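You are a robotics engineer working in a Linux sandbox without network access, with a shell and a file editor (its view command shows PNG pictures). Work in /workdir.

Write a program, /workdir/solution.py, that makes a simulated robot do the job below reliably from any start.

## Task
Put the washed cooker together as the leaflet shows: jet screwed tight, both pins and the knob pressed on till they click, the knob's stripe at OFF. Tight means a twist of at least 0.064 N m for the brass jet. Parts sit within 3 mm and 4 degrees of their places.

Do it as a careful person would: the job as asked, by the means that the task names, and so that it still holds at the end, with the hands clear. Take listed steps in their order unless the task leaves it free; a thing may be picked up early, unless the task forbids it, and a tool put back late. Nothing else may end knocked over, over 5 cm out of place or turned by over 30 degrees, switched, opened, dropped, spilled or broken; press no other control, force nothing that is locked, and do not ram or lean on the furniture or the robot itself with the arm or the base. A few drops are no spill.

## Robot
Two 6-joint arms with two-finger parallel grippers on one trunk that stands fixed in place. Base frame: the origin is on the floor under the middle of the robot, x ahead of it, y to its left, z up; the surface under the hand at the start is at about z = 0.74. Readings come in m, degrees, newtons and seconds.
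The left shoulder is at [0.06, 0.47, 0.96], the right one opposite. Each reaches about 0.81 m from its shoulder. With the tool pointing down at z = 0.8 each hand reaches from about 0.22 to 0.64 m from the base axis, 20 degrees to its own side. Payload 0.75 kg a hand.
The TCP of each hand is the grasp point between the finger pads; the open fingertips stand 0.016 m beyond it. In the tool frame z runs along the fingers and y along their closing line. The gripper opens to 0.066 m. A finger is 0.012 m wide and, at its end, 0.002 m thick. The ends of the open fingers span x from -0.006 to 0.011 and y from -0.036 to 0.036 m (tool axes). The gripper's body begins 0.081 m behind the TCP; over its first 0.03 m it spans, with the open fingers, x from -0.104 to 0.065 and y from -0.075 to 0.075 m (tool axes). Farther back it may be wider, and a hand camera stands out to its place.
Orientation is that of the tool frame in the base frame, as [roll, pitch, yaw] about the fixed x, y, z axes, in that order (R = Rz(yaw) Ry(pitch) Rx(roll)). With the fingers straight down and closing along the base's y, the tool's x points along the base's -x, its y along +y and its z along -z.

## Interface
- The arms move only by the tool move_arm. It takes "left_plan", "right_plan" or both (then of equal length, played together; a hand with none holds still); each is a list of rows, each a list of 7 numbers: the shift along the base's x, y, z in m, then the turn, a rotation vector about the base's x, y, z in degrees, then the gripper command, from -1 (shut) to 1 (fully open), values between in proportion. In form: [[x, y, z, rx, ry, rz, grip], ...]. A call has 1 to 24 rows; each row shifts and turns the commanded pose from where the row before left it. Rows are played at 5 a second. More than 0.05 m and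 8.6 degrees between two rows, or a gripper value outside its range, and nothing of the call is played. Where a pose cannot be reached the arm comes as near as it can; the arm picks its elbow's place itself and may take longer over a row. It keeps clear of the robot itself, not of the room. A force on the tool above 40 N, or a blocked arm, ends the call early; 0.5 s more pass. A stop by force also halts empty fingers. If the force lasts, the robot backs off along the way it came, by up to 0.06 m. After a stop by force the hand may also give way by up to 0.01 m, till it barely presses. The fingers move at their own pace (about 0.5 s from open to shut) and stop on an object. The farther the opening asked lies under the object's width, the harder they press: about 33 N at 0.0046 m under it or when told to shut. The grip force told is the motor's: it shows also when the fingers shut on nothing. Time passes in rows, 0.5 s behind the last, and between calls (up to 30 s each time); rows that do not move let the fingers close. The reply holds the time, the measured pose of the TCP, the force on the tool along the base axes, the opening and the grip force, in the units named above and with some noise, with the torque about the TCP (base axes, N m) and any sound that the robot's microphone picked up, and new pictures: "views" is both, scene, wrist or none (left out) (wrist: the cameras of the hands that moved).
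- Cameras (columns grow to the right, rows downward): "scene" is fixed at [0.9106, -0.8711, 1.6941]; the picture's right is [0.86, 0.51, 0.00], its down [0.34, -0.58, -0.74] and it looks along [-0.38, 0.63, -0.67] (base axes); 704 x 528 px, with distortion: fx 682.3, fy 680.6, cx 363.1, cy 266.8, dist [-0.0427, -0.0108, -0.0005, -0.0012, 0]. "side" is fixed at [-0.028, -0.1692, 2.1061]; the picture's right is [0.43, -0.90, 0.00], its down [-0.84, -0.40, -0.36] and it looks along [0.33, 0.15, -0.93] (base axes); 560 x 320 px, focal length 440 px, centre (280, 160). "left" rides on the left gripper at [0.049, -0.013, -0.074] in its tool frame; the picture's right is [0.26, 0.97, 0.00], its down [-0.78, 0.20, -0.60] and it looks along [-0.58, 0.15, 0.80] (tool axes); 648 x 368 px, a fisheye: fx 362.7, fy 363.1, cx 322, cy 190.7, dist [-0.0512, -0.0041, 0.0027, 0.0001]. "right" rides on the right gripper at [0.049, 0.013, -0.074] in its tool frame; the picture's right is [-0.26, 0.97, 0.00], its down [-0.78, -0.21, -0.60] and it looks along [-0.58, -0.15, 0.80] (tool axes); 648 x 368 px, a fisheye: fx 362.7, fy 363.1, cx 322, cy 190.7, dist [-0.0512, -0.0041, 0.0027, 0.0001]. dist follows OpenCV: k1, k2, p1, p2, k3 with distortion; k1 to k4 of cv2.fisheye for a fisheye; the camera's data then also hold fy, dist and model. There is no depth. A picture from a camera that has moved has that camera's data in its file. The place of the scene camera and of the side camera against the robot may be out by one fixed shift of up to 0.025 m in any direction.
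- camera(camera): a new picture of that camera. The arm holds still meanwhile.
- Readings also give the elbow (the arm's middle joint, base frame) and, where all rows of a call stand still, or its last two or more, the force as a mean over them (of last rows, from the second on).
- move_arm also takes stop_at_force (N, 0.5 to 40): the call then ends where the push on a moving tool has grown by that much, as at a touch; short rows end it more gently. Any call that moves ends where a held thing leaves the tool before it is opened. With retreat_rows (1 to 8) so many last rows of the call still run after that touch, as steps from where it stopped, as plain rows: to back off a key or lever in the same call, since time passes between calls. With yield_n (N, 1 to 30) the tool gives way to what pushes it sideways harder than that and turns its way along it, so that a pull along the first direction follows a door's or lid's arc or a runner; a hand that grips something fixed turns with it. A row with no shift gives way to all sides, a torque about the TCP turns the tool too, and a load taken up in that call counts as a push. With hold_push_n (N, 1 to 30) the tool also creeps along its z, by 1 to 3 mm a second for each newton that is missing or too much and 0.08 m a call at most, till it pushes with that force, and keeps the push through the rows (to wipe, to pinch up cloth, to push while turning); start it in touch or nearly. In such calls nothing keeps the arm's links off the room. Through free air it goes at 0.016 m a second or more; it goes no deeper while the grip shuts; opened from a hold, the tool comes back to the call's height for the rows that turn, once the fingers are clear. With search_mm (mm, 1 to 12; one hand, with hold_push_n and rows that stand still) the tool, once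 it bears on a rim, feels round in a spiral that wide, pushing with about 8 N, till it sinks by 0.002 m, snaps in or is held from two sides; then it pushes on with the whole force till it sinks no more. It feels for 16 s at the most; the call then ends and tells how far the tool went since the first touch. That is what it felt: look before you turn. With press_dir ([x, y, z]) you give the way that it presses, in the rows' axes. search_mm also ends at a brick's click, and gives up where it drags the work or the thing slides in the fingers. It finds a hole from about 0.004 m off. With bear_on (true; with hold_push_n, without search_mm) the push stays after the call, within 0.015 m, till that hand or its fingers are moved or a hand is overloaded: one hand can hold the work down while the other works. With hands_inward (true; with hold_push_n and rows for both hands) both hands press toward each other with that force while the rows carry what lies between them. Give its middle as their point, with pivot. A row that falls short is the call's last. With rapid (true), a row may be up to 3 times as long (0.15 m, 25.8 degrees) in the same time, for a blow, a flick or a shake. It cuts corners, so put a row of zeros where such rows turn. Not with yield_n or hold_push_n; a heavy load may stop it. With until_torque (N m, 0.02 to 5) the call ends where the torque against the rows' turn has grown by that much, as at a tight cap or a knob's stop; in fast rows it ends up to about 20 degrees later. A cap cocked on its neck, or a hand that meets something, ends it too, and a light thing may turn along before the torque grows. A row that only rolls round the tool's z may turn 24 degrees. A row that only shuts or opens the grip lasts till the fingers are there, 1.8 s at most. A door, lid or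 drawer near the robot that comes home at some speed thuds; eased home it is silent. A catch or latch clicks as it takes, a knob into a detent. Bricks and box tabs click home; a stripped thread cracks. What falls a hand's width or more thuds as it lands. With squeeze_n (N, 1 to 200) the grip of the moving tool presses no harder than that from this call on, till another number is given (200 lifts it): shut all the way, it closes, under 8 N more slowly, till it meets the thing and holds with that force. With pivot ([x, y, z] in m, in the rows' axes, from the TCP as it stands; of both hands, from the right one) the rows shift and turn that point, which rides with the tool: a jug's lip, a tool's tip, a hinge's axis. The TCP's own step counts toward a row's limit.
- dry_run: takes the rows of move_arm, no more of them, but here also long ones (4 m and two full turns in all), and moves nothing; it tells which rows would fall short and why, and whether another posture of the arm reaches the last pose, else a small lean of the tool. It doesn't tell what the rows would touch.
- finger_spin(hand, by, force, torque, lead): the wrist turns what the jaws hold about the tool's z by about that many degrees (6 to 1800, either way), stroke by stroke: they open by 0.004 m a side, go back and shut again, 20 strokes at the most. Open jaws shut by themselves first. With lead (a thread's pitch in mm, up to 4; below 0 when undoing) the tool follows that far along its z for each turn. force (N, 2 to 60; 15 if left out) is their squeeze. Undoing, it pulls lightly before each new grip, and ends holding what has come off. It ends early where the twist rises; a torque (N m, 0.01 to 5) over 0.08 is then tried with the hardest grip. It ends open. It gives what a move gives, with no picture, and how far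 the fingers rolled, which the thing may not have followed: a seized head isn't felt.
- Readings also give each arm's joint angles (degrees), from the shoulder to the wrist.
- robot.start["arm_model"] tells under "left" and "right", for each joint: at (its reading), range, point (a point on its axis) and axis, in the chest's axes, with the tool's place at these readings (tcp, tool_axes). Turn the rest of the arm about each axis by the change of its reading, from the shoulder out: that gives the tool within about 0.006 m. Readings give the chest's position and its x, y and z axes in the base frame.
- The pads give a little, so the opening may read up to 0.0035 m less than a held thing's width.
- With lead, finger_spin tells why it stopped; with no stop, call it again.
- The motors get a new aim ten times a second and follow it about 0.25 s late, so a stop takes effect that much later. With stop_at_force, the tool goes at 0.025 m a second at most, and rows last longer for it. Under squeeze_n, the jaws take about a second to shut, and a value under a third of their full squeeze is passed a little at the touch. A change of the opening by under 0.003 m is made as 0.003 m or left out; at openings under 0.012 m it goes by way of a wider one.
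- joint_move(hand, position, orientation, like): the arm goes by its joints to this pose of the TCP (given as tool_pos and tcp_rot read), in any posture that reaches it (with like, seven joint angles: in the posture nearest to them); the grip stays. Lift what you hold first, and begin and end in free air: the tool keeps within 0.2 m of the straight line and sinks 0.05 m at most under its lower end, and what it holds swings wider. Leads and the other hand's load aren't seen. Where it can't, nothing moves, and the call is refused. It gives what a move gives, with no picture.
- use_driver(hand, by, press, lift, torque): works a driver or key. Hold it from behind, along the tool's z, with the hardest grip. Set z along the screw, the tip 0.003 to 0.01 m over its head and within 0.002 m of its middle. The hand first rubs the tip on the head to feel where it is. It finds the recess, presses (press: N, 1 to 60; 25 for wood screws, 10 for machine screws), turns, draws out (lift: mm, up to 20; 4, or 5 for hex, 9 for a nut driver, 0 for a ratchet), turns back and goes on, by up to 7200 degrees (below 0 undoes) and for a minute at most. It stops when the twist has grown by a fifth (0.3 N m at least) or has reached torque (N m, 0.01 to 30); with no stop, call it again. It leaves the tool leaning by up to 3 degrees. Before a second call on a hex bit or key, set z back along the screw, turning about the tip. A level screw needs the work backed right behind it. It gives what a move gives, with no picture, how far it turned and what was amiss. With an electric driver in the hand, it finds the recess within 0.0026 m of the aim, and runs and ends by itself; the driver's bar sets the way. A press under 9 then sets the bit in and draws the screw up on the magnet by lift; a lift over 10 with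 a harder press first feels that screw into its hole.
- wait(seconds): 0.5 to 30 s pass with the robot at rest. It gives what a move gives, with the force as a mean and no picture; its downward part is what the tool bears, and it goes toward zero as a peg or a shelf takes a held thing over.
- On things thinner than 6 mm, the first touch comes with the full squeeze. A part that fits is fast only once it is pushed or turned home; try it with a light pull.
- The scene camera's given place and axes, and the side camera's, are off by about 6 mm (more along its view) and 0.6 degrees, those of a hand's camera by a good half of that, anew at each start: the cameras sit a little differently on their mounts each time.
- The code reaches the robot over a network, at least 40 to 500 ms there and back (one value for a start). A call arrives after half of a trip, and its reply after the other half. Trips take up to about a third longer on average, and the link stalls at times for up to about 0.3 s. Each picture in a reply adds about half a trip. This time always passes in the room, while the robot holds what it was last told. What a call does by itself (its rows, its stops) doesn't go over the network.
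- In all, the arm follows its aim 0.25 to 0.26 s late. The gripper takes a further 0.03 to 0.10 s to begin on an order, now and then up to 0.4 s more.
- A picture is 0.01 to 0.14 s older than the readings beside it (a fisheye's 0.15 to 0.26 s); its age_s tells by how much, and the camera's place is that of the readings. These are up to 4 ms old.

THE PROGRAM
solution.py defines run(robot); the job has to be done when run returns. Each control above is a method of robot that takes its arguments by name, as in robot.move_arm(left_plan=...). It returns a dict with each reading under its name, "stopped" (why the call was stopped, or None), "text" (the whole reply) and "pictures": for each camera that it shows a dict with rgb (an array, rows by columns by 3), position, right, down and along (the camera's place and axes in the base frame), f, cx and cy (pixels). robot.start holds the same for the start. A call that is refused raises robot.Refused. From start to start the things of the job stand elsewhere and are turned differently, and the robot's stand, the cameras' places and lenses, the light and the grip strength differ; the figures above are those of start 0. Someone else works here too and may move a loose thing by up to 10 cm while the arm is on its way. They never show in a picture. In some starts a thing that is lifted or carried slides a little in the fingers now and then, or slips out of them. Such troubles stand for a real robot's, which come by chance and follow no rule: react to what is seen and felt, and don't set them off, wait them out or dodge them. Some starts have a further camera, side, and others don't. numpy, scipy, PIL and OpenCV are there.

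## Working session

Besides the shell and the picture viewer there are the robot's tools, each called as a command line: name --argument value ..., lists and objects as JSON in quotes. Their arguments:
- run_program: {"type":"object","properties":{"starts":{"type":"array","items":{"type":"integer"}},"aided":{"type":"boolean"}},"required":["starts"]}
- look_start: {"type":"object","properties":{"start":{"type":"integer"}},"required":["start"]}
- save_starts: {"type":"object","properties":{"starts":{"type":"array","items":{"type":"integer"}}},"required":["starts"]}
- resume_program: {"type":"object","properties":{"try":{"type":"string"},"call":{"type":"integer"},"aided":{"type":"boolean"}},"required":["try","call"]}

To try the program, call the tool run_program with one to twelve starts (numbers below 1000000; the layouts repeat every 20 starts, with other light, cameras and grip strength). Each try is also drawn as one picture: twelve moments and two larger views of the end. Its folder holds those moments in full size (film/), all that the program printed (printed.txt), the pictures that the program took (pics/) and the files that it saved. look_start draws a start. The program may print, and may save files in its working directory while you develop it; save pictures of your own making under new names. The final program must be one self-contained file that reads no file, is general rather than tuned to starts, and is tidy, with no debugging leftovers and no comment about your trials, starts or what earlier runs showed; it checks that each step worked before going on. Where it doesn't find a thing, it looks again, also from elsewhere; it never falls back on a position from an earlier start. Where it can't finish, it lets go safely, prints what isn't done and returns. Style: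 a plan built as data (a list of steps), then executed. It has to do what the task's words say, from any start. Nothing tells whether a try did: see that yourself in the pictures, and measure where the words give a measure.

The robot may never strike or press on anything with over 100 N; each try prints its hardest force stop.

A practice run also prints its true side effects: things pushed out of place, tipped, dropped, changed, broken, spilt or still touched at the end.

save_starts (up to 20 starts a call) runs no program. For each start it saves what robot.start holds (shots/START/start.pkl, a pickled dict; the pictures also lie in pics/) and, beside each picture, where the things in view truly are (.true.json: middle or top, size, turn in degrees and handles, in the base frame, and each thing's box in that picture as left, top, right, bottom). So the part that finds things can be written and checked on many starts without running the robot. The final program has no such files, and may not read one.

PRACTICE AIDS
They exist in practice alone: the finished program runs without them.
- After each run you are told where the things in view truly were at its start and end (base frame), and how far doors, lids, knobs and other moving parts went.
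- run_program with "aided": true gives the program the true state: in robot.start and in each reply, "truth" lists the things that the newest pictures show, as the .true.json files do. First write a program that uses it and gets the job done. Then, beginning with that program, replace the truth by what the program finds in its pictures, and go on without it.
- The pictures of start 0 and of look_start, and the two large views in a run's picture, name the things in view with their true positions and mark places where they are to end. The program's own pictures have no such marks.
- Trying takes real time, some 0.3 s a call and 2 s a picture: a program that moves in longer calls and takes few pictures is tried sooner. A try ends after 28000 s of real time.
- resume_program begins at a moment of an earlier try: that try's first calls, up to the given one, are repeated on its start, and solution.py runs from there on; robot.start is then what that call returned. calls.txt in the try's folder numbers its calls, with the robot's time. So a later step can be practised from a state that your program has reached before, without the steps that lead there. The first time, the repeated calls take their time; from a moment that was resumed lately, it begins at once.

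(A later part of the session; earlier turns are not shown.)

```bash
cd /workdir; cat src/a_geometry.py src/b_shapes.py src/c_view.py
```

```text
import cv2
import numpy as np
from scipy.optimize import least_squares
from scipy.spatial.transform import Rotation

MM = 0.001
DEG = np.pi / 180
UP = np.array([0.0, 0.0, 1.0])


class Trouble(Exception):
    """A step could not be done."""


# ---------------------------------------------------------------- poses (4 x 4)

def frame(at=(0, 0, 0), axes=np.eye(3)):
    pose = np.eye(4)
    pose[:3, :3], pose[:3, 3] = axes, at
    return pose


def spin(rotvec):
    return cv2.Rodrigues(np.asarray(rotvec, float))[0]


def rotvec(axes):
    return Rotation.from_matrix(axes).as_rotvec()


def about(axis, degrees):
    return spin(np.eye(3)["xyz".index(axis)] * degrees * DEG)


def upright(at, yaw=0.0):
    return frame(at, about("z", yaw))


def inverse(pose):
    return frame(-pose[:3, :3].T @ pose[:3, 3], pose[:3, :3].T)


def carry(pose, points):
    return np.asarray(points, float) @ pose[:3, :3].T + pose[:3, 3]


def nudged(pose, twist):
    """The pose shifted by twist[:3] and turned about its own origin by twist[3:]."""
    return frame(pose[:3, 3] + twist[:3], spin(twist[3:]) @ pose[:3, :3])


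def shifted(pose, by):
    return frame(pose[:3, 3] + by, pose[:3, :3])


def gap(start, end):
    """The twist that takes one pose to another."""
    return np.r_[end[:3, 3] - start[:3, 3], rotvec(end[:3, :3] @ start[:3, :3].T)]


def heading(vector):
    return np.arctan2(vector[1], vector[0]) / DEG


def yaw_of(pose):
    return heading(pose[:3, 0])


def tilt_of(pose):
    return np.arccos(np.clip(pose[2, 2], -1, 1)) / DEG


def wrap(degrees, period=360):
    return (degrees + period / 2) % period - period / 2


def flat(vector):
    return float(np.hypot(vector[0], vector[1]))


def unit(vectors):
    return vectors / (np.linalg.norm(vectors, axis=-1, keepdims=True) + 1e-12)


def squared_up(axes):
    u, _, v = np.linalg.svd(np.array(axes, float))
    return u @ v


def spread(*sigmas):
    """Standard deviations of a pose: three in mm, three in degrees."""
    return np.array(sigmas, float) * ([MM] * 3 + [DEG] * 3)


# ---------------------------------------------------------------- shapes (sizes in mm)

SKIN = 0.35 * MM


def line(a, b, step):
    """Points along a straight edge, and its direction at each."""
    count = max(1, int(np.linalg.norm(b - a) / step))
    return a + (b - a) * ((np.arange(count) + 0.5) / count)[:, None], np.tile(unit(b - a), (count, 1))


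def slab(points, eye, low, high):
    """The stretch (0 to 1) of each sight line that runs between two heights."""
    rise = eye[2] - points[:, 2]
    rise = np.where(abs(rise) < 1e-9, 1e-9, rise)
    a, b = (low + SKIN - points[:, 2]) / rise, (high - SKIN - points[:, 2]) / rise
    return np.maximum(np.minimum(a, b), 0), np.minimum(np.maximum(a, b), 1)


class Round:
    """A disc, ring or cone. Rims: T and B are its top and bottom, t and b its bore's, S its sides."""

    def __init__(self, low, high, radius, bore=0, top=None, at=(0, 0), colour="grey", rims="TBtbS"):
        self.low, self.high, self.radius, self.bore = low * MM, high * MM, radius * MM, bore * MM
        self.top = self.radius if top is None else top * MM
        self.at, self.colour, self.rims = np.r_[at, 0] * MM, colour, rims

    def circle(self, radius, height, step):
        count = int(np.clip(2 * np.pi * radius / step, 10, 72))
        angle = np.arange(count) * 2 * np.pi / count
        out = np.c_[np.cos(angle), np.sin(angle), np.zeros(count)]
        return self.at + radius * out + height * UP, np.cross(UP, out)

    def edges(self, eye, step):
        rims = dict(T=(self.top, self.high), B=(self.radius, self.low),
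                    t=(self.bore, self.high), b=(self.bore, self.low))
        found = [self.circle(*rim, step) for key, rim in rims.items() if key in self.rims and rim[0]]
        away = eye - self.at
        if "S" in self.rims and flat(away) > 1.5 * self.radius:
            for side in (-1, 1):
                out = about("z", heading(away) + side * np.arccos(self.radius / flat(away)) / DEG)[:, 0]
                found.append(line(self.at + self.radius * out + self.low * UP,
                                  self.at + self.top * out + self.high * UP, step))
        return found

    def skin(self, step):
        levels = (0.25, 0.75)
        top = [self.circle(self.bore + k * (self.top - self.bore), self.high, step)[0] for k in levels]
        wall = [self.circle(self.radius + k * (self.top - self.radius),
                            self.low + k * (self.high - self.low), step)[0] for k in levels]
        return np.vstack(top + wall)

    def hides(self, points, eye):
        first, last = slab(points, eye, self.low, self.high)
        start, way = (points - self.at)[:, :2], (eye - points)[:, :2]
        nearest = np.clip(-(start * way).sum(1) / ((way * way).sum(1) + 1e-12), first, last)
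        near, a, b = (np.linalg.norm(start + way * t[:, None], axis=1) for t in (nearest, first, last))
        return (first < last) & (near < min(self.radius, self.top) - SKIN) & (np.maximum(a, b) > self.bore + SKIN)


class Prism:
    """An upright prism on a convex outline that runs anticlockwise."""

    def __init__(self, low, high, outline, colour="grey", rims="TBS"):
        self.low, self.high, self.colour, self.rims = low * MM, high * MM, colour, rims
        self.corners = np.c_[outline, np.zeros(len(outline))] * MM
        self.next = np.roll(self.corners, -1, 0)

    def edges(self, eye, step):
        found = []
        for a, b in zip(self.corners, self.next):
            low, high = self.low * UP, self.high * UP
            ends = dict(T=(a + high, b + high), B=(a + low, b + low), S=(a + low, a + high))
            found += [line(*ends[key], max(step, np.linalg.norm(b - a) / 40)) for key in self.rims]
        return found

    def skin(self, step):
        middle = self.corners.mean(0)
        rim = np.vstack([line(a, b, step)[0] for a, b in zip(self.corners, self.next)])
        return np.vstack([(rim + middle) / 2 + self.high * UP, rim + (self.low + self.high) / 2 * UP])

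    def hides(self, points, eye):
        first, last = slab(points, eye, self.low, self.high)
        for a, b in zip(self.corners, self.next):
            out = unit(np.cross(b - a, UP))
            outside, rate = (points - a) @ out + SKIN, (eye - points) @ out
            crossing = -outside / np.where(abs(rate) < 1e-9, 1e-9, rate)
            first = np.where(rate < 0, np.maximum(first, crossing), first)
            last = np.where(rate < 0, last, np.minimum(last, crossing))
        return first < last


def box(x0, x1, y0, y1, yaw=0):
    return np.array([(x0, y0), (x1, y0), (x1, y1), (x0, y1)]) @ about("z", yaw)[:2, :2].T


def polygon(radius, sides):
    return np.array([about("z", k * 360 / sides)[:2, 0] * radius for k in range(sides)])


def hidden(solids, pose, points, eye):
    """Which points the solids, standing at pose, hide from the eye."""
    back = inverse(pose)
    points, eye = carry(back, points), carry(back, eye)
    return np.any([solid.hides(points, eye) for solid in solids if solid.high > solid.low], 0)


def outline(solids, pose, eye, step):
    """The visible edges of the solids, in their own frame: points and directions."""
    eye = carry(inverse(pose), eye)
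    edges = [edge for solid in solids for edge in solid.edges(eye, step)]
    points, ways = (np.vstack(column) for column in zip(*edges))
    seen = ~hidden(solids, np.eye(4), points, eye)
    return points[seen], ways[seen]


# ---------------------------------------------------------------- pictures

# One finger in the tool frame (mm; y counts from its inner face): its crisp edges, and its bulk.
FINGER_EDGES = np.array([[(7.2, 0, 15.5), (-0.9, 0, 15.5)],
                         [(-2.5, 0.2, 13.1), (-11.3, 2.6, -11.6)],
                         [(8.3, 3.2, 13.9), (11.7, 9.8, -2.4)]]) * MM
FINGER_BULK = [np.array(points) * MM for points in (
    [(8, 0, 15.5), (8, 2.6, 15.5), (-1.7, 0, 15.5), (-1.7, 2.6, 15.5), (16, 18, -22),
     (17, 0, -48), (17, 24, -48), (-24, 6, -48), (-24, 24, -48)],
    [(10 + 12 * np.cos(a), y, -44 + 12 * np.sin(a)) for a in np.arange(12) * np.pi / 6 for y in (8, 38)],
    [(x, y, -48) for x in (-30, 5) for y in (10, 55)])]


def on_fingers(points, opening):
    """Points of one finger, laid on both."""
    return [(points + [0, opening / 2, 0]) * [1, side, 1] for side in (1, -1)]


def sample(image, pixels):
    """The image at these pixels, and 0 outside it."""
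    grid = np.asarray(pixels, np.float32).reshape(-1, 2)
    count = len(grid)
    grid = np.pad(grid, ((0, -count % 256), (0, 0))).reshape(-1, 256, 2)
    values = cv2.remap(image, grid, None, cv2.INTER_LINEAR)
    return values.reshape(-1, *image.shape[2:])[:count].reshape(*np.shape(pixels)[:-1], *image.shape[2:])


class View:
    """A picture of a hand's fisheye camera, taken from a known pose."""

    def __init__(self, picture, pose):
        self.picture, self.rgb, self.pose = picture, picture["rgb"], pose
        self.focal = np.array([picture["f"], picture["fy"]])
        self.centre = np.array([picture["cx"], picture["cy"]])
        self.dist = np.array(picture["dist"][:4])
        self.image = cv2.GaussianBlur(self.rgb.astype(np.float32), (0, 0), 0.7)
        self.free = np.pad(np.ones(np.array(self.rgb.shape[:2]) - 4, np.float32), 2)
        self.blockers, self.grain = [], {}

    @property
    def eye(self):
        return self.pose[:3, 3]

    def bend(self, angle):
        return 1 + angle ** 2 * np.polyval(self.dist[::-1], angle ** 2)

    def project(self, points):
        local = (points - self.eye) @ self.pose[:3, :3]
        off = np.hypot(local[..., 0], local[..., 1]) + 1e-12
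        angle = np.minimum(np.arctan2(off, local[..., 2]), 1.5)
        return local[..., :2] * (angle * self.bend(angle) / off)[..., None] * self.focal + self.centre

    def ray(self, pixels):
        off = (np.asarray(pixels, float) - self.centre) / self.focal
        angle = bent = np.linalg.norm(off, axis=-1, keepdims=True) + 1e-12
        for _ in range(8):
            angle = bent / self.bend(angle)
        return np.concatenate([off / bent * np.sin(angle), np.cos(angle)], -1) @ self.pose[:3, :3].T

    def on_level(self, pixels, height):
        ray = self.ray(pixels)
        return self.eye + ray * ((height - self.eye[2]) / np.minimum(ray[..., 2:], -1e-3))

    def mask_fingers(self, tool, opening):
        for bulk in FINGER_BULK:
            for finger in on_fingers(bulk, opening):
                between = np.linspace(0, 1, 9)[:, None, None, None]
                cloud = (finger[:, None] * between + finger[None] * (1 - between)).reshape(-1, 3)
                hull = cv2.convexHull(np.round(self.project(carry(tool, cloud))).astype(np.int32))
                cv2.fillConvexPoly(self.free, hull, 0)
                cv2.polylines(self.free, [hull], True, 0, 4)

    def sees(self, points):
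        seen = sample(self.free, self.project(points)) > 0.99
        for solids, pose in self.blockers:
            seen &= ~hidden(solids, pose, points, self.eye)
        return seen

    def across(self, points, ways):
        """Where edge points fall in the picture, and the direction across each edge."""
        pixels = self.project(points)
        along = unit(self.project(points + ways * 0.1 * MM) - pixels)
        return pixels, along[..., ::-1] * [1, -1]

    def find_edges(self, pixels, normals, reach):
        """For each point: how far along its normal the likeliest edge lies, and how clear it is."""
        steps = np.arange(-reach - 1.5, reach + 1.51, 0.5)
        comb = pixels[:, None] + normals[:, None] * steps[:, None]
        along = (normals[:, ::-1] * [1, -1])[:, None]
        profile = sum(sample(self.image, comb + k * along) for k in (-1, 0, 1)) / 3
        free = sample(self.free, comb) > 0.99
        slope = np.linalg.norm(profile[:, 2:] - profile[:, :-2], axis=2)
        slope *= 140 / (40 + (profile[:, 2:] + profile[:, :-2]).mean(2) / 2)
        left, middle, right = slope[:, :-2], slope[:, 1:-1], slope[:, 2:]
        peak = (middle >= left) & (middle > right) & free[:, :-4] & free[:, 4:]
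        merit = peak * np.minimum(middle, 25 + middle / 10) * np.exp(-(steps[2:-2] / reach) ** 2)
        best = np.arange(len(pixels)), merit.argmax(1)
        curve = np.minimum(left[best] - 2 * middle[best] + right[best], -1e-6)
        offset = steps[2:-2][best[1]] + np.clip(0.25 * (left[best] - right[best]) / curve, -0.25, 0.25)
        return offset, np.clip((middle[best] - 3) / 10, 0, 1) * peak[best]

    def scan(self, points, ways, shifts, blur):
        """For each shift of these edges: how well the picture's edges run along them, to within blur pixels."""
        if blur not in self.grain:
            gain = 17 / (40 + self.image.mean(2, keepdims=True))
            dx, dy = (cv2.Sobel(self.image, -1, *order) * gain for order in ((1, 0), (0, 1)))
            grain = np.dstack([(dx * dx - dy * dy).sum(2), 2 * (dx * dy).sum(2)])
            grain *= (self.free / ((dx * dx + dy * dy).sum(2) + 50))[..., None]
            self.grain[blur] = cv2.GaussianBlur(grain, (0, 0), blur)
        pixels, normals = self.across(points + shifts[:, None], ways)
        x, y = normals[..., 0], normals[..., 1]
        return (sample(self.grain[blur], pixels) * np.stack([x * x - y * y, 2 * x * y], -1)).sum(2).mean(1)


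class Fit:
    """A shape's pose as pictures show it."""

    def __init__(self, pose, matched=0.0, expected=0, information=None):
        self.pose, self.matched, self.expected, self.information = pose, matched, expected, information
        self.share = matched / max(expected, 12)


def fit_edges(views, edges_of, pose, sigma, reaches, start=None):
    """Moves a shape till its edges lie on those in the pictures; sigma is how far the pose may be off.

    edges_of(view, pose) gives the edges that should show; reaches are the search widths in pixels.
    """
    sigma = np.asarray(sigma)
    loose = sigma if sigma.ndim == 2 else np.diag(sigma)
    twist = np.zeros(6) if start is None else np.linalg.lstsq(loose, gap(pose, start), rcond=None)[0]
    fit = Fit(pose)
    for reach in reaches:
        now = nudged(pose, loose @ twist)
        offsets, weights, slopes = [], [], []
        for view in views:
            points, ways = edges_of(view, now)
            points, ways = carry(now, points), ways @ now[:3, :3].T
            seen = view.sees(points)
            if not seen.any():
                continue
            points = points[seen]
            pixels, normals = view.across(points, ways[seen])
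            offset, weight = view.find_edges(pixels, normals, reach)
            rate = np.stack([((view.project(points + 0.1 * MM * axis) - pixels) * normals).sum(1)
                             for axis in np.eye(3)], 1) / (0.1 * MM)
            offsets.append(offset)
            weights.append(weight)
            slopes.append(np.c_[rate, np.cross(points - now[:3, 3], rate)])
        if not offsets:
            return Fit(pose)
        offset, weight, slope = np.concatenate(offsets), np.concatenate(weights), np.vstack(slopes)
        scale, step = max(reach / 4, 0.7), np.zeros(6)
        for soft in (3, 2, 1.5, 1, 1):
            miss = offset - slope @ loose @ step
            trust = weight / (1 + (miss / (soft * scale)) ** 2) / (1.5 * scale) ** 2
            information = slope.T @ (slope * trust[:, None])
            step = np.linalg.solve(loose.T @ information @ loose + np.eye(6),
                                   loose.T @ slope.T @ (trust * offset) - twist)
        miss = offset - slope @ loose @ step
        twist = twist + step
        fit = Fit(nudged(pose, loose @ twist), (weight * np.exp(-miss ** 2 / 2)).sum(), len(miss), information)
    return fit


def edges_of(solids):
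    def edges(view, pose):
        pixel = np.linalg.norm(view.eye - pose[:3, 3]) / view.focal[0]
        return outline(solids, pose, view.eye, 3.5 * pixel)
    return edges


def fit_shape(views, solids, pose, sigma, reaches=(6, 4, 3, 2.5, 2), start=None):
    return fit_edges(views, edges_of(solids), pose, sigma, reaches, start)


def lattice(step, *halves):
    """Shifts, step apart, out to these half widths along x, y and z."""
    ticks = [np.arange(-int(half / step), int(half / step) + 1) * step for half in halves]
    return np.stack(np.meshgrid(*ticks), -1).reshape(-1, 3)


def peaks(places, scores, apart, count):
    """Indices of the best scores whose places lie apart."""
    scores, found = np.array(scores, float), []
    while len(found) < count and np.isfinite(scores.max()):
        found.append(scores.argmax())
        scores[np.linalg.norm(places - places[found[-1]], axis=1) < apart] = -np.inf
    return found
```

```bash
cd /workdir; cat src/d_arm.py src/e_parts.py
```

```text
# ---------------------------------------------------------------- the arms

JOINTS = [0, 1, 3, 4, 5, 6]
STIFFNESS = np.array([43, 290, 240, 10.4, 40, 10.4])        # N m / rad
FRICTION = np.array([0.3, 0.6, 0.28, 0.2, 0.2, 0.4]) * DEG  # how far a moving joint trails its command
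FULL_OPENING = 66 * MM
REACH = 0.588                                               # shoulder to wrist, the elbow still bent
HAND = 0.2                                                  # wrist to TCP
SIGHT = np.array([14, 0, 15]) * MM                          # tool frame: a point amid the camera's free view
# How far the arm may differ from its readings: its height, joint zeros, joint sag per N m, the tool's seat.
ERROR_SIZE = np.r_[4 * MM, np.array([1, 1, 3, 3, 3, 0.08, 0.15, 0.5]) * DEG, spread(1.5, 1.5, 1.5, 0.3, 0.3, 0.3)]


def hand_axes(azimuth, lean=0.0):
    """Fingers down, leaning toward the azimuth; they close across it, level."""
    return about("z", azimuth) @ about("y", 180 - lean)


class Chain:
    """An arm's kinematics, as read or corrected by its calibrated errors."""

    def __init__(self, model, chest):
        self.zero = np.array(model["at"])[JOINTS] * DEG
        self.limits = np.array(model["range"])[JOINTS] * DEG
        self.axes = unit(np.array(model["axis"])[JOINTS])
        self.points = np.array(model["point"])[JOINTS] + chest
        self.tool = frame(np.array(model["tcp"]) + chest, squared_up(model["tool_axes"]).T)
        self.shoulder = self.points[1]

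    def links(self, joints):
        pose, axes, points = np.eye(4), [], []
        for axis, point, angle in zip(self.axes, self.points, joints - self.zero):
            axes.append(pose[:3, :3] @ axis)
            points.append(carry(pose, point))
            turn = spin(axis * angle)
            pose = pose @ frame(point - turn @ point, turn)
        pose, axes, points = pose @ self.tool, np.array(axes), np.array(points)
        return pose, np.c_[np.cross(axes, pose[:3, 3] - points), axes].T, points

    def weight_torques(self, joints):
        """Roughly what the arm's weight puts on the shoulder, the elbow and the wrist."""
        pose, jacobian, points = self.links(joints)
        masses = [(points[1] + points[2]) / 2, points[3], (points[4] + pose[:3, 3]) / 2]
        return np.array([sum(np.cross(mass - points[joint], -8.5 * UP) @ jacobian[3:, joint] for mass in masses[k:])
                         for k, joint in enumerate((1, 2, 4))])

    def pose(self, joints, errors=None):
        if errors is None:
            return self.links(joints)[0]
        true = joints + np.r_[0, errors[1:6]]
        true[[1, 2, 4]] += errors[6:9] * self.weight_torques(joints)
        return shifted(self.links(true)[0], errors[0] * UP) @ frame(errors[9:12], spin(errors[12:]))

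    def solve(self, pose, joints, errors=None):
        """The joints, near the given ones, that put the tool at this pose; None if there are none."""
        for _ in range(40):
            miss = gap(self.pose(joints, errors), pose)
            if np.linalg.norm(miss) < 1e-5:
                inside = (joints > self.limits[:, 0] + 2 * DEG) & (joints < self.limits[:, 1] - 2 * DEG)
                return joints if inside.all() and joints[2] > 20 * DEG else None
            jacobian = self.links(joints)[1]
            step = np.linalg.solve(jacobian.T @ jacobian + 1e-6 * np.eye(6), jacobian.T @ miss)
            joints = joints + step * min(1, 0.3 / abs(step).max())
            joints[2] = max(joints[2], 15 * DEG)
        return None


class Arm:
    """One arm and its camera. Poses are true ones; the joints are steered to make up for their errors."""

    def __init__(self, robot, side):
        self.robot, self.side = robot, side
        self.chain = Chain(robot.start["arm_model"][side], np.array(robot.start["chest position"]))
        self.errors = np.zeros(15)
        self.read(robot.start)
        picture = robot.start["pictures"][side]
        camera = frame(picture["position"], squared_up([picture[k] for k in ("right", "down", "along")]).T)
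        self.mount = inverse(self.chain.pose(self.joints)) @ camera
        self.grip = FULL_OPENING
        self.bias = np.array([0, -0.3, -0.2, 0, 0, 0]) * DEG     # what the command needs beyond friction and push
        self.drag, self.push = np.zeros(6), np.zeros(6)
        self.take_command()

    def read(self, reply):
        self.reply = reply
        coarse = np.array(reply[self.side + "_joint angles"])[JOINTS] * DEG
        told = frame(reply[self.side + "_tool_pos"],
                     Rotation.from_euler("xyz", reply[self.side + "_tcp_rot"], degrees=True).as_matrix())
        pose, jacobian, _ = self.chain.links(coarse)
        trust = 1 / spread(0.06, 0.06, 0.06, 0.04, 0.04, 0.04)
        self.joints = coarse + np.linalg.lstsq(np.r_[jacobian * trust[:, None], np.eye(6) / (0.04 * DEG)],
                                               np.r_[gap(pose, told) * trust, np.zeros(6)], rcond=None)[0]
        self.opening = reply[self.side + "_opening"]
        self.force = np.array(reply.get(self.side + "_mean force", reply[self.side + "_contact_force"]))
        self.torque = np.array(reply[self.side + "_torque"])

    @property
    def tool(self):
        return self.chain.pose(self.joints, self.errors)

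    def take_command(self):
        """Sets the robot's commanded pose to a known one, where the hand is now (in free air)."""
        self.goal, self.command = self.joints, self.chain.pose(self.joints + self.bias)
        angles = np.round(Rotation.from_matrix(self.command[:3, :3]).as_euler("xyz", degrees=True), 1)
        self.command = frame(np.round(self.command[:3, 3], 4),
                             Rotation.from_euler("xyz", angles, degrees=True).as_matrix())
        self.read(self.robot.joint_move(hand=self.side, position=self.command[:3, 3].tolist(),
                                        orientation=angles.tolist(),
                                        like=np.insert(self.joints / DEG, 2, 0).tolist()))

    def play(self, route, push=None, **options):
        """Takes the joints along a route, a row a point, while the hand's push grows to the given wrench.

        Tells why the robot stopped early, if it did.
        """
        grip = float(np.clip(2 * self.grip / FULL_OPENING - 1, -1, 1))
        pushes = np.linspace(self.push, np.zeros(6) if push is None else push, len(route) + 1)[1:]
        rows, poses = [], [self.command]
        for joints, self.push in zip(route, pushes):
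            self.drag = np.clip(self.drag + (joints - self.goal) / (0.1 * DEG), -1, 1)
            self.goal = joints
            self.order = (joints + self.bias + FRICTION * self.drag
                          + self.chain.links(joints)[1].T @ self.push / STIFFNESS)
            pose = self.chain.pose(self.order)
            size = gap(poses[-1], pose)
            pieces = int(max(np.linalg.norm(size[:3]) / 0.045, np.linalg.norm(size[3:]) / (8 * DEG))) + 1
            for left in range(pieces, 0, -1):
                twist = gap(poses[-1], pose) / left
                row = np.r_[np.round(twist[:3], 4), np.round(twist[3:] / DEG, 1)]
                poses.append(nudged(poses[-1], row * ([1] * 3 + [DEG] * 3)))
                rows.append(row.tolist() + [grip])
        for first in range(0, len(rows), 24):
            self.read(self.robot.move_arm(**{self.side + "_plan": rows[first:first + 24]}, **options))
            self.command = poses[min(first + 24, len(rows))]
            if self.reply["stopped"]:
                self.goal, self.command, self.push = self.joints, self.chain.pose(self.joints), np.zeros(6)
                return self.reply["stopped"]
        return None

    def solve(self, pose):
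        return self.chain.solve(pose, self.goal, self.errors)

    def route(self, poses, step, start=None):
        """Joints along straight lines through these poses, step apart."""
        joints = [self.goal if start is None else start]
        here = self.chain.pose(joints[0], self.errors)
        for pose in poses:
            twist = gap(here, pose)
            count = int(max(np.linalg.norm(twist[:3]) / step, np.linalg.norm(twist[3:]) / min(8 * step, 7 * DEG))) + 1
            end = self.chain.solve(pose, joints[-1], self.errors)
            if end is None:
                raise Trouble(f"the {self.side} arm cannot reach {np.round(pose[:3, 3], 3)}")
            for k in range(1, count):
                between = self.chain.solve(nudged(here, twist * k / count), joints[-1], self.errors)
                joints.append(joints[-1] + (end - joints[-1]) / (count - k + 1) if between is None else between)
            joints.append(end)
            here = pose
        return joints[1:]

    def move(self, *poses, step=25 * MM, **options):
        return self.play(self.route(poses, step), **options)

    def rest(self, rows=1, **options):
        return self.play([self.goal] * rows, **{"push": self.push, **options})

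    def set_grip(self, opening, **options):
        self.grip = opening
        return self.rest(3, **options)

    def swoop(self, pose, *onward):
        """Comes down onto a pose at a slant, always the same way so that friction repeats, and goes on."""
        aside = about("z", self.azimuth(pose[:3, 3])) @ [-7 * MM, 8 * MM, 15 * MM]
        route = self.route([shifted(pose, aside)], 12 * MM)
        route += self.route([pose], 2.5 * MM, route[-1])
        return self.play(route + self.route(onward, 1.2 * MM, route[-1]))

    def settle(self, pose, within=1.5 * MM, least=1):
        """Swoops onto a pose in free air and trims the commands, till the pose is met."""
        weights = np.array([1, 1, 1, HAND, HAND, HAND])
        for attempt in range(1, 8):
            if self.swoop(pose):
                raise Trouble(f"the {self.side} arm met something")
            miss = gap(self.tool, pose) * weights
            good = flat(miss) < within and abs(miss[2]) < 1.5 * within and flat(miss[3:]) < DEG * HAND
            if good and least == 1:
                return
            jacobian = self.chain.links(self.joints)[1] * weights[:, None]
            step = np.linalg.solve(jacobian.T @ jacobian + 0.02 ** 2 * np.eye(6), jacobian.T @ miss)
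            gain = np.clip(np.linalg.norm(miss[:3]) / (3 * MM), 0.9 / attempt, 0.9)
            self.bias = np.clip(self.bias + gain * step, -3 * DEG, 3 * DEG)
            if good and attempt >= least:
                return

    def azimuth(self, point):
        return heading(point - self.chain.shoulder)

    def reaches(self, pose, margin=0.0):
        wrist = pose[:3, 3] - HAND * pose[:3, 2]
        return np.linalg.norm(wrist - self.chain.shoulder) < REACH - margin and self.solve(pose) is not None

    def viewpoint(self, point, distance, lean=0, aside=0, roll=0):
        """A pose from which the camera sees the point just clear of the fingertips, leaning more if it must."""
        eye = self.mount[:3, 3]
        for more in range(lean, 56, 3):
            axes = about("z", self.azimuth(point) + aside) @ about("x", roll) @ hand_axes(0, more)
            pose = frame(point - axes @ (eye + unit(SIGHT - eye) * distance), axes)
            if self.reaches(pose, 8 * MM):
                return pose
        return None

    def look(self):
        view = View(self.robot.camera(camera=self.side)["pictures"][self.side], self.tool @ self.mount)
        view.tool, view.joints, view.opening = self.tool, self.joints, self.opening
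        view.mask_fingers(view.tool, view.opening)
        return view


# ---------------------------------------------------------------- the cooker and its parts (mm)

TABLE = 0.74
COOKER_TOP = TABLE + 68.5 * MM
WHITE_SOCKET, COPPER_SOCKET, SPINDLE = (-37, 37), (-37, -37), (-130, -88.3)
# The cooker's frame lies on its top, in the middle of the burner; x points to the back and to OFF.
BURNER = [Round(0, 3.8, 62, bore=36.4, rims="Tt"), Round(-17.2, 0, 62, bore=35.2, rims="b"),
          Round(-17.2, -11.3, 9.3, colour="brass", rims="TBS")]
COOKER = BURNER + [
    Prism(0, 0, box(-171.7, 104.3, -138, 138), rims="T"),
    Round(3.8, 12, 6.9, bore=3, at=WHITE_SOCKET, colour="white", rims="TtS"),
    Round(3.8, 12, 6.9, bore=3, at=COPPER_SOCKET, colour="copper", rims="TBtS"),
    Round(0, 3, 8.8, at=SPINDLE, rims="T"), Round(3, 20, 3, at=SPINDLE, colour="brass", rims="TS")]
WORK_PLACE = np.array([0.48, 0, COOKER_TOP])
# Distance (mm), lean, azimuth and roll (degrees) of the hand for the pictures that calibrate an arm.
CALIBRATION_VIEWS = [(300, 0, 0, 0), (330, 24, 0, 0), (240, 0, -30, 10), (220, 36, -28, 0), (190, 0, 0, -12),
                     (230, 0, 30, 0), (220, 36, 28, 0), (180, 39, 0, 0), (165, 0, 0, 8)]


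class Part:
    """A loose part. Its frame lies under its middle; seat is that point on the finished cooker.

    width is its size between the fingers, tip the fingertips' height over its foot, entry the height over its
    seat where it first meets its mate, and period the turn after which it looks the same (0 if round).
    """

    def __init__(self, name, side, solids, seat, entry, width, tip, period=0, aside=0, ahead=0):
        self.name, self.side, self.solids, self.period = name, side, solids, period
        self.seat, self.entry, self.width, self.tip = np.array(seat) * MM, entry * MM, width * MM, tip * MM
        self.aside, self.ahead = aside * MM, ahead * MM
        self.height = max(solid.high for solid in solids)


JET = Part("brass jet", "right", [Prism(0, 16.7, polygon(7.5, 6), "brass"), Round(16.7, 20, 6.5, top=4, colour="brass", rims="T")],
           seat=(0, 0, -11.3), entry=7, width=13, tip=4, period=60)
TUBE = Part("mixing tube", "right", [Round(0, 33.6, 12.5, bore=9.6)], seat=(0, 0, -17.2), entry=26, width=25, tip=17)
SENSOR = Part("flame sensor", "left", [Round(0, 7, 2.5, colour="copper", rims="S"), Round(7, 22, 4.3, colour="copper"),
                                       Round(22, 31.5, 2, top=0.8, colour="copper", rims="S")],
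              seat=(*COPPER_SOCKET, 5), entry=7, width=8.6, tip=9.5)
SPARK = Part("spark pin", "left", [Round(0, 7, 2.5, rims="S"), Round(7, 23.2, 5.1, colour="white"), Round(23.2, 32, 0.7, rims="S")],
             seat=(*WHITE_SOCKET, 5), entry=7, width=10, tip=9.5)
HEAD = Part("burner head", "right", [Round(0, 7, 33, bore=13, rims=""), Round(7, 10.3, 42.1, bore=13, rims="TB"),
                                     Round(10.3, 23, 22.5, bore=13, rims="TBtS")],
            seat=(0, 0, -3.2), entry=20, width=45, tip=13)
CROWN = Part("burner crown", "right", [Round(0, 1, 37, bore=24.2, colour="brass", rims="Tb"),
                                       Round(1, 7, 37, bore=24.2, top=28, colour="brass", rims="T"),
                                       Round(7, 21, 28, bore=24.2, colour="brass", rims="TtS")],
             seat=(0, 0, 7.3), entry=13, width=56, tip=9)
CAP = Part("burner cap", "right", [Round(0, 7.5, 20, colour="black", rims=""), Round(7.5, 14.5, 29.5, colour="black", rims="TBS")],
           seat=(0, 0, 21.3), entry=7, width=59, tip=4)
RING = Part("drip ring", "right", [Round(0, 17, 87.2, bore=85, rims="TBtS"), Round(0, 1.3, 85, bore=63, rims="Tt")],
            seat=(0, 0, 0), entry=5, width=2, tip=4.5, aside=86)
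COLLAR = Part("knob collar", "left", [Round(0, 8, 25, bore=9, colour="red")], seat=(*SPINDLE, 0), entry=21, width=50, tip=2)
KNOB = Part("knob", "left", [Round(0, 10, 18.8, colour="black"), Prism(10, 24.5, box(-18.3, 18.3, -5.2, 5.2), "black"),
                             Prism(24.5, 24.5, box(5.5, 17.5, -2, 2), "white", rims="T")],
            seat=(*SPINDLE, 9), entry=12, width=10.4, tip=12, period=360)
SUPPORT = Part("pan support", "left", [Round(0, 10, 94.5, bore=89.7, colour="black", rims="TBtb")] + [
    solid for yaw in range(0, 360, 90) for solid in (Prism(48, 59.5, box(40, 98.5, -2.7, 2.7, yaw), "black"),
                                                     Prism(3, 48, box(90.5, 98.5, -2.7, 2.7, yaw), "black", rims="S"))],
               seat=(0, 0, 0), entry=19, width=5.4, tip=44, period=90, ahead=-48)
```

```bash
cd /workdir; cat src/f_survey.py src/g_work.py dev/x0.py dev/x1.py dev/build.sh dev/show.py
```

```text
# ---------------------------------------------------------------- calibration

def fit_mount(views, mount):
    """The camera's true place on the hand, from pictures of its own fingers."""
    def finger_edges(view, _):
        edges = [line(*ends, 1.3 * MM) for finger in on_fingers(FINGER_EDGES, view.opening) for ends in finger]
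        return [np.vstack(column) for column in zip(*edges)]

    bare = [View(view.picture, mount) for view in views]
    for view, taken in zip(bare, views):
        view.opening = taken.opening
    shifts = lattice(1.2 * MM, 10 * MM, 10 * MM, 22 * MM) @ mount[:3, :3].T
    loose = np.kron(np.eye(2), mount[:3, :3]) * spread(2.5, 2.5, 5, 0.12, 0.12, 0.12)
    scores = sum(view.scan(*finger_edges(view, None), shifts, 2.5) for view in bare)
    fits = [fit_edges(bare, finger_edges, np.eye(4), loose, (5, 4, 3, 2, 2), start=frame(shifts[k]))
            for k in peaks(shifts, scores, 2.5 * MM, 6)]
    best = max(fits, key=lambda fit: fit.matched)
    return inverse(best.pose) @ mount, best.share


def redness(colours):
    return (colours[..., 0] - colours[..., 1]) / (colours.sum(-1) + 30)


def spot_cooker(view, near, within):
    """Looks for the cooker in one picture: first its well, then the copper socket beside it."""
    guesses = []
    for tile in lattice(60 * MM, within + 29 * MM, within + 29 * MM, 0):
        pose = upright(near + tile)
        points, ways = outline(BURNER, pose, view.eye, 5 * MM)
        shifts = lattice(2.5 * MM, 30 * MM, 30 * MM, 0)
        for lift in (-12, 0, 12):
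            lifted = shifts + unit(view.eye - pose[:3, 3]) * lift * MM
            scores = view.scan(carry(pose, points), ways, lifted, 2.5)
            guesses.append(np.r_[pose[:3, 3] + lifted[scores.argmax()], scores.max()])
    guesses, fits = np.array(guesses), []
    for k in peaks(guesses[:, :3], guesses[:, 3], 8 * MM, 4):
        poses = [upright(guesses[k, :3], yaw) for yaw in range(0, 360, 3)]
        sockets = np.array([carry(pose, np.r_[COPPER_SOCKET, 9] * MM) for pose in poses])
        smooth = cv2.GaussianBlur(view.image * view.free[..., None], (0, 0), 4)
        pose = poses[redness(sample(smooth, view.project(sockets))).argmax()]
        fits.append(fit_shape([view], COOKER, pose, spread(8, 8, 8, 2, 2, 3), (10, 8, 8, 6, 6, 4, 4, 3, 2)))
    return max(fits, key=lambda fit: fit.matched)


class Survey:
    """Where the cooker stands for one arm and how that arm errs, fitted to its sightings of the cooker."""

    def __init__(self, arm):
        self.arm, self.sightings, self.cooker = arm, [], None

    def add(self, view, fit):
        lever = np.eye(6)
        lever[:3, 3:] = np.cross(fit.pose[:3, 3] - view.tool[:3, 3], np.eye(3))
        noise = lever @ np.diag(spread(0.25, 0.25, 0.25, 0.07, 0.07, 0.07) ** 2) @ lever.T
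        weights = np.linalg.inv(np.linalg.cholesky(np.linalg.inv(fit.information + np.eye(6)) + noise))
        self.sightings.append((view.joints, inverse(view.tool) @ fit.pose, weights))

        def cooker(x):
            return upright([x[15], x[16], COOKER_TOP], x[17])

        def misses(x):
            seen = [weights @ gap(cooker(x), self.arm.chain.pose(joints, x[:15]) @ relative)
                    for joints, relative, weights in self.sightings]
            return np.concatenate([miss / (1 + miss @ miss / 25) ** 0.25 for miss in seen] + [x[:15] / ERROR_SIZE])

        start = np.r_[self.arm.errors, fit.pose[:2, 3], yaw_of(fit.pose)]
        result = least_squares(misses, start, x_scale=np.r_[ERROR_SIZE, 5 * MM, 5 * MM, 1], max_nfev=15)
        self.arm.errors, self.cooker, self.misses = result.x[:15], cooker(result.x), result.fun

    def sight(self):
        """Looks at the cooker from where the arm is; tells whether it was seen."""
        view, fit = self.arm.look(), Fit(None)
        if len(self.sightings) >= 2:
            fit = fit_shape([view], COOKER, self.cooker, spread(4, 4, 4, 1, 1, 1), (8, 6, 4, 3, 2, 2))
        if fit.share < 0.5:
            near = (WORK_PLACE, 150 * MM) if self.cooker is None else (self.cooker[:3, 3], 50 * MM)
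            fit = max(fit, spot_cooker(view, *near), key=lambda fit: fit.matched)
        if fit.share > 0.4 and fit.matched > 100:
            self.add(view, fit)
        return view, fit

    def calibrate(self):
        for distance, lean, aside, roll in CALIBRATION_VIEWS:
            pose = self.arm.viewpoint(WORK_PLACE if self.cooker is None else self.cooker[:3, 3],
                                      distance * MM, lean, aside, roll)
            if pose is not None:
                self.arm.move(pose)
                self.arm.rest()
                yield self.sight()


# ---------------------------------------------------------------- grasping

PAD = np.array([3, 0, 9]) * MM            # tool frame: where the pads take a part
FINGERTIP = np.array([8, 0, 15.5]) * MM   # and their lowest corner


def grasp_pose(part, foot, azimuth, lean):
    """The tool's pose for holding a part whose foot is at this point."""
    axes = hand_axes(azimuth, lean)
    between = foot + about("z", azimuth) @ [part.ahead, part.aside, part.tip]
    return frame(between - np.r_[(axes @ PAD)[:2], (axes @ FINGERTIP)[2]], axes)


def least_lean(arm, poses_at):
    """The smallest lean at which the arm reaches all the poses that a lean gives."""
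    return next((lean for lean in range(0, 50, 2) if all(arm.reaches(pose) for pose in poses_at(lean))), None)


def locate(views, part, guess, within):
    shifts = lattice(1.5 * MM, within, within, 0)
    scores = 0
    for view in views:
        points, ways = outline(part.solids, guess, view.eye, 2.5 * MM)
        scores = scores + view.scan(carry(guess, points), ways @ guess[:3, :3].T, shifts, 2.0)
    fits = [fit_shape(views, part.solids, shifted(guess, shifts[k]), spread(3, 3, 0.7, 0.3, 0.3, 4 if part.period else 0))
            for k in peaks(shifts, scores, 3 * MM, 3)]
    return max(fits, key=lambda fit: fit.matched)


import pickle, time, sys
np.set_printoptions(suppress=True, linewidth=200, precision=1)
SHORT={'spare cooker body':'body','mixing tube':'tube','burner head':'head','brass burner crown':'crown','burner cap':'cap','drip ring':'ring','spare pan support':'supp','knob collar':'collar','brass jet':'jet','spare cooker knob':'knob','spark pin':'spark','flame sensor':'sensor','pin block':'block','pan support tray':'trayL','burner tray':'trayR','cooker leaflet':'leaf'}
TRUTH={}; LOG=[]
_f=open('log.txt','w')
def log(*a): print(*a,file=_f,flush=True)
def note(reply):
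    for t in reply.get('truth',[]) or []: TRUTH[SHORT.get(t['name'],t['name'])]=t
class Spy:
    def __init__(s,r): s.r=r; s.start=r.start; s.Refused=r.Refused; s.n=0; note(r.start)
    def __getattr__(s,k):
        def f(**kw):
            out=getattr(s.r,k)(**kw); s.n+=1; note(out); s.last=out
            if out.get('stopped'): log('  call',s.n,k,'STOP',out['stopped'])
            snd={a:b for a,b in out.items() if 'sound' in a or 'heard' in a}
            if snd: log('  call',s.n,snd)
            return out
        return f
def keep(view,tag,arm,**kw):
    LOG.append(dict(tag=tag,side=arm.side,pic=view.picture,joints=view.joints,tool=view.tool,pose=view.pose,open=view.opening,truth=dict(TRUTH),**kw))
MOVES=[]
_play=Arm.play
def _logged(self,route,push=None,**o):
    r=_play(self,route,push,**o)
    MOVES.append(dict(side=self.side,n=self.robot.n,goal=self.goal,order=self.order,drag=self.drag,joints=self.joints,push=self.push,F=self.force,T=self.torque,open=self.opening,rows=len(route),text=self.reply['text']))
    return r
Arm.play=_logged
def dump(): pickle.dump(LOG,open('log.pkl','wb')); pickle.dump(MOVES,open('moves.pkl','wb'))
def checkpoint(robot,arms,name,**extra):
    st={s:{k:v for k,v in a.__dict__.items() if k not in('robot','chain','survey','reply')} for s,a in arms.items()}
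    sv={s:(a.survey.sightings,a.survey.cooker) for s,a in arms.items() if hasattr(a,'survey')}
    pickle.dump((robot.n,robot.start,st,sv,dict(TRUTH),extra),open(f'cp_{name}.pkl','wb')); log('checkpoint',name,'call',robot.n); print('checkpoint',name,'call',robot.n)
def restore(robot,run,name):
    import glob
    n,start,st,sv,T,extra=pickle.load(open(glob.glob(f'/workdir/runs/{run}*/cp_{name}.pkl')[0],'rb')); robot.n=n; robot.start=start; TRUTH.update(T); arms={}
    for s in st:
        a=arms[s]=Arm.__new__(Arm); a.__dict__.update(st[s]); a.robot=robot; a.chain=Chain(start['arm_model'][s],np.array(start['chest position']))
        if s in sv: a.survey=Survey(a); a.survey.sightings,a.survey.cooker=sv[s]
    return arms,extra
def mm(g): return np.r_[g[:3]*1e3,g[3:]/DEG]
def park(arm):
    s=1 if arm.side=='left' else -1
    arm.move(frame([0.33,s*0.40,0.97],hand_axes(-s*15)))
def setup(robot,sides=('right','left'),verbose=True):
    arms={s:Arm(robot,s) for s in ('right','left')}
    for s in sides:
        arm=arms[s]; park(arms['left' if s=='right' else 'right'])
        arm.move(arm.viewpoint(WORK_PLACE,.3)); vs=[]
        for o in (20,66):
            arm.set_grip(o*MM); vs.append(arm.look()); keep(vs[-1],'fingers',arm)
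        m=arm.mount; arm.mount,sh=fit_mount(vs,arm.mount); log(s,'mount',gap(m,arm.mount)[:3]*1e3,round(sh,2))
        S=arm.survey=Survey(arm)
        for view,fit in S.calibrate():
            keep(view,'cooker',arm,fit=(fit.pose,fit.information,fit.matched,fit.share))
            g=gap(S.cooker,fit.pose); log(s,int(fit.matched),round(fit.share,2),g[:3]*1e3,g[3:]/DEG)
        log('errors',arm.errors[:9]/DEG,arm.errors[9:12]*1e3,arm.errors[12:]/DEG,'chi',np.sqrt((S.misses[:-15].reshape(-1,6)**2).mean(1)))
    LOG.append(dict(tag='calib',cooker={s:arms[s].survey.cooker for s in sides},errors={s:a.errors for s,a in arms.items()},mount={s:a.mount for s,a in arms.items()},n=robot.n))
    return arms
def tcooker():
    t=TRUTH['body']; return upright([*t['centre'][:2],COOKER_TOP],t['yaw']+90)@frame([24.7*MM,0,0])
def tpose(n):
    t=TRUTH[n]; return upright([t['centre'][0],t['centre'][1],t['centre'][2]-t['size'][2]/2],t['yaw']+90)

NAME={'jet':JET,'tube':TUBE,'sensor':SENSOR,'spark':SPARK,'head':HEAD,'crown':CROWN,'cap':CAP,'ring':RING,'collar':COLLAR,'knob':KNOB,'supp':SUPPORT}
def own(arm,n):
    t=TRUTH[n]; return arm.survey.cooker@inverse(tcooker())@upright([*t['centre'][:2],t['foot_top_z'][0]],t['yaw']+90)
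def rel(n):
    t=TRUTH[n]; p=carry(inverse(tcooker()),[*t['centre'][:2],t['foot_top_z'][0]]); return f"{n} truth in cooker {p*1e3} top {(t['foot_top_z'][1]-COOKER_TOP)*1e3:.1f} yaw {t['yaw']-TRUTH['body']['yaw']} tilt {t['tilt']}"
def state(arm,tag=''):
    log(f'  [{arm.robot.n}]',tag,'miss',mm(gap(arm.chain.pose(arm.goal,arm.errors),arm.tool)),'F',arm.force,'T',np.round(arm.torque*100),'open',round(arm.opening*1e3,1),arm.reply[arm.side+'_finger_force'])
def xpick(arm,n,lean,azimuth=None,squeeze=200):
    part=NAME[n]; P=own(arm,n); mid=P[:3,3]+UP*part.height/2; az=arm.azimuth(mid) if azimuth is None else azimuth
    arm.grip=min(66*MM,part.width+22*MM)
    pose=arm.viewpoint(mid,.24 if n in('ring','supp') else .16,0,round(az-arm.azimuth(mid)))
    up=max(pose[2,3],.90); arm.move(shifted(arm.tool,UP*max(0,up-arm.tool[2,3])),shifted(pose,UP*(up-pose[2,3])),pose); arm.rest(); v=arm.look(); keep(v,n,arm)
    fit=locate([v],part,own(arm,n),8*MM); log(n,'look1',mm(gap(own(arm,n),fit.pose)),round(fit.share,2))
    if part.period: az=yaw_of(fit.pose)+round((az-yaw_of(fit.pose))/min(part.period,180))*min(part.period,180)
    G=grasp_pose(part,fit.pose[:3,3],az,lean); H=shifted(G,UP*(part.height-part.tip+6*MM))
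    arm.move(shifted(H,UP*.015)); arm.settle(H,1*MM); state(arm,'hover'); v2=arm.look(); keep(v2,n,arm)
    fit=fit_shape([v,v2],part.solids,fit.pose,spread(3,3,.7,.3,.3,4 if part.period else 0)); log(n,'look2',mm(gap(own(arm,n),fit.pose)),round(fit.share,2))
    G=grasp_pose(part,fit.pose[:3,3],az,lean); arm.move(G,step=2.5*MM); state(arm,'down')
    v3=arm.look(); keep(v3,n,arm); f3=fit_shape([v3],part.solids,fit.pose,spread(2,2,2,.3,.3,0)); log(n,'look3',mm(gap(fit.pose,f3.pose)),round(f3.share,2))
    arm.set_grip(0,squeeze_n=squeeze); arm.rest(4); state(arm,'closed'); held=inverse(arm.tool)@fit.pose; held[1,3]=(inverse(G)@fit.pose)[1,3]
    arm.move(shifted(G,UP*.03),step=8*MM); arm.move(shifted(G,UP*(.87-fit.pose[2,3]))); arm.rest(); state(arm,'lifted')
    v4=arm.look(); keep(v4,n+' held',arm,held=held); f4=fit_shape([v4],part.solids,arm.tool@held,spread(1,1,1,2,2,2 if part.period else 0)); log(n,'held',mm(gap(arm.tool@held,f4.pose)),round(f4.share,2),'truth',mm(gap(arm.tool@held,own(arm,n)))[:3],TRUTH[n]['tilt'])
    return held
def over(arm,part,held,height,azimuth,off=(0,0)):
    """tool pose with the held part upright, its foot `height` over its seat"""
    foot=carry(arm.survey.cooker,part.seat)+[off[0],off[1],height]; G=inverse(held)
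    return upright(foot,azimuth-heading(G[:3,1])+90)@G
def down(n): return np.array([0,0,-n,0,0,0.])
def foot(arm,part,held):
    seat=carry(arm.survey.cooker,part.seat); return about('z',arm.azimuth(seat)).T@((arm.tool@held)[:3,3]-seat)*1e3
def land(arm,part,held,az,entry,depth=4,need=1.8,capture=.9,tries=12,n=None):
    seat=carry(arm.survey.cooker,part.seat); R=about('z',arm.azimuth(seat))
    arm.settle(over(arm,part,held,(entry+3)*MM,az),.9*MM,3); state(arm,'settled')
    grid=lattice(.25,3,3,0); belief=np.exp(-((grid/[1,.7,1])**2).sum(1)/2)
    for k in range(tries):
        gain=[(belief*np.exp(-((grid-g)**2).sum(1)/capture**2)).sum() for g in grid]; aim=grid[np.argmax(gain)]
        o=(R@(aim-[.4,0,0]))[:2]*MM
        arm.swoop(over(arm,part,held,(entry+.3)*MM,az,o),over(arm,part,held,(entry-depth)*MM,az,o)); f=foot(arm,part,held)
        log('  try',k,'aim',aim[:2],'foot',f,rel(n) if n else '')
        if f[2]<entry-need: return True
        for back in (0,1): belief*=1-.7*np.exp(-(np.linalg.norm((grid-f+[back,0,0])[:,:2],axis=1)/capture)**4)
        arm.move(over(arm,part,held,(entry+5)*MM,az,o),step=4*MM)
    return False
def xscrew(arm,held,lean,squeeze=10,strokes=50):
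    seat=carry(arm.survey.cooker,JET.seat); az=arm.azimuth(seat)
    axis=np.r_[(arm.tool@held)[:2,3],seat[2]+3*MM]
    def at(a): return grasp_pose(JET,axis,az+a,lean)
    h=(arm.tool@held)[2,3]-seat[2]; off=(axis-seat)[:2]
    arm.move(*[over(arm,JET,held,h-1*MM,az+a,off) for a in range(23,-31,-7)],over(arm,JET,held,h-1*MM,az-30,off))
    for k in range(strokes):
        arm.grip=24*MM; arm.play([arm.goal]*2+arm.route([at(a) for a in np.linspace(-30,30,10)[1:]],25*MM)); y0=TRUTH['jet']['yaw']; m=mm(gap(at(30),arm.tool))[:3]
        arm.grip=0; arm.rest(3,squeeze_n=squeeze); o=[arm.opening]; T=[]; F=[]
        for a in (30,0):
            arm.move(*[at(a-b) for b in (6,12,18,24,30)]); o.append(arm.opening); T.append(arm.torque[2]*100); F.append(arm.reply['right_finger_force'])
        log(k,arm.robot.n,'back',m,'open',np.array(o)*1e3,'T',np.round(T),F,'turned',wrap(TRUTH['jet']['yaw']-y0),TRUTH['jet']['foot_top_z'],'miss',mm(gap(at(-30),arm.tool)))
        if max(o[1:])>13.9*MM and k>10: return at


def run(robot):
    robot=Spy(robot)
    try:
        arms,X=restore(robot,'019','on'); arm=arms['right']; held=X['held']; lean=X['lean']
        at=xscrew(arm,held,lean)
        arm.set_grip(24*MM); keep(arm.look(),'tight',arm); checkpoint(robot,arms,'tight',lean=lean,axis=at(0))
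        for sq in (6,10,15,22,33):
            arm.move(*[at(a) for a in np.linspace(-30,30,10)[1:]]); arm.grip=0; arm.rest(5,squeeze_n=sq); log('squeeze',sq,arm.opening,arm.reply['right_finger_force'],TRUTH['jet']['yaw'])
            for a in range(24,-31,-6):
                arm.move(at(a)); log('    ',a,round(arm.opening*1e3,1),np.round(arm.torque*100),TRUTH['jet']['yaw'],mm(gap(at(a),arm.tool))[3:])
            arm.set_grip(24*MM)
    finally: dump()
#!/bin/bash
# build.sh [experiment file]: concatenates src/*.py (and the experiment, whose run() wins) into solution.py
cd /workdir; cat src/*.py $1 > solution.py; python3 -m py_compile solution.py && wc -l solution.py
from core import *
NAME={'jet':JET,'tube':TUBE,'sensor':SENSOR,'spark':SPARK,'head':HEAD,'crown':CROWN,'cap':CAP,'ring':RING,'collar':COLLAR,'knob':KNOB,'supp':SUPPORT}
L=[l for l in load(sys.argv[1]) if 'pic' in l and l['tag'] not in('cooker','fingers')]
if len(sys.argv)>2: L=eval('L['+sys.argv[2]+']')
ims=[]
for l in L:
    v=mkview(l); v.rgb=(255*(v.rgb/np.percentile(v.rgb,99.5)).clip(0,1)**.75).astype(np.uint8); n=l['tag'].split()[0]
    items=[(NAME[n].solids,v.tool@l['held'])] if 'held' in l and n in NAME else []
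    ims.append(draw(v,items,1.4)[0:400,170:730][::-1,::-1])
mont(ims,min(4,len(ims)),'/workdir/tmp/a.png',.8,labels=[l['tag'] for l in L])
```

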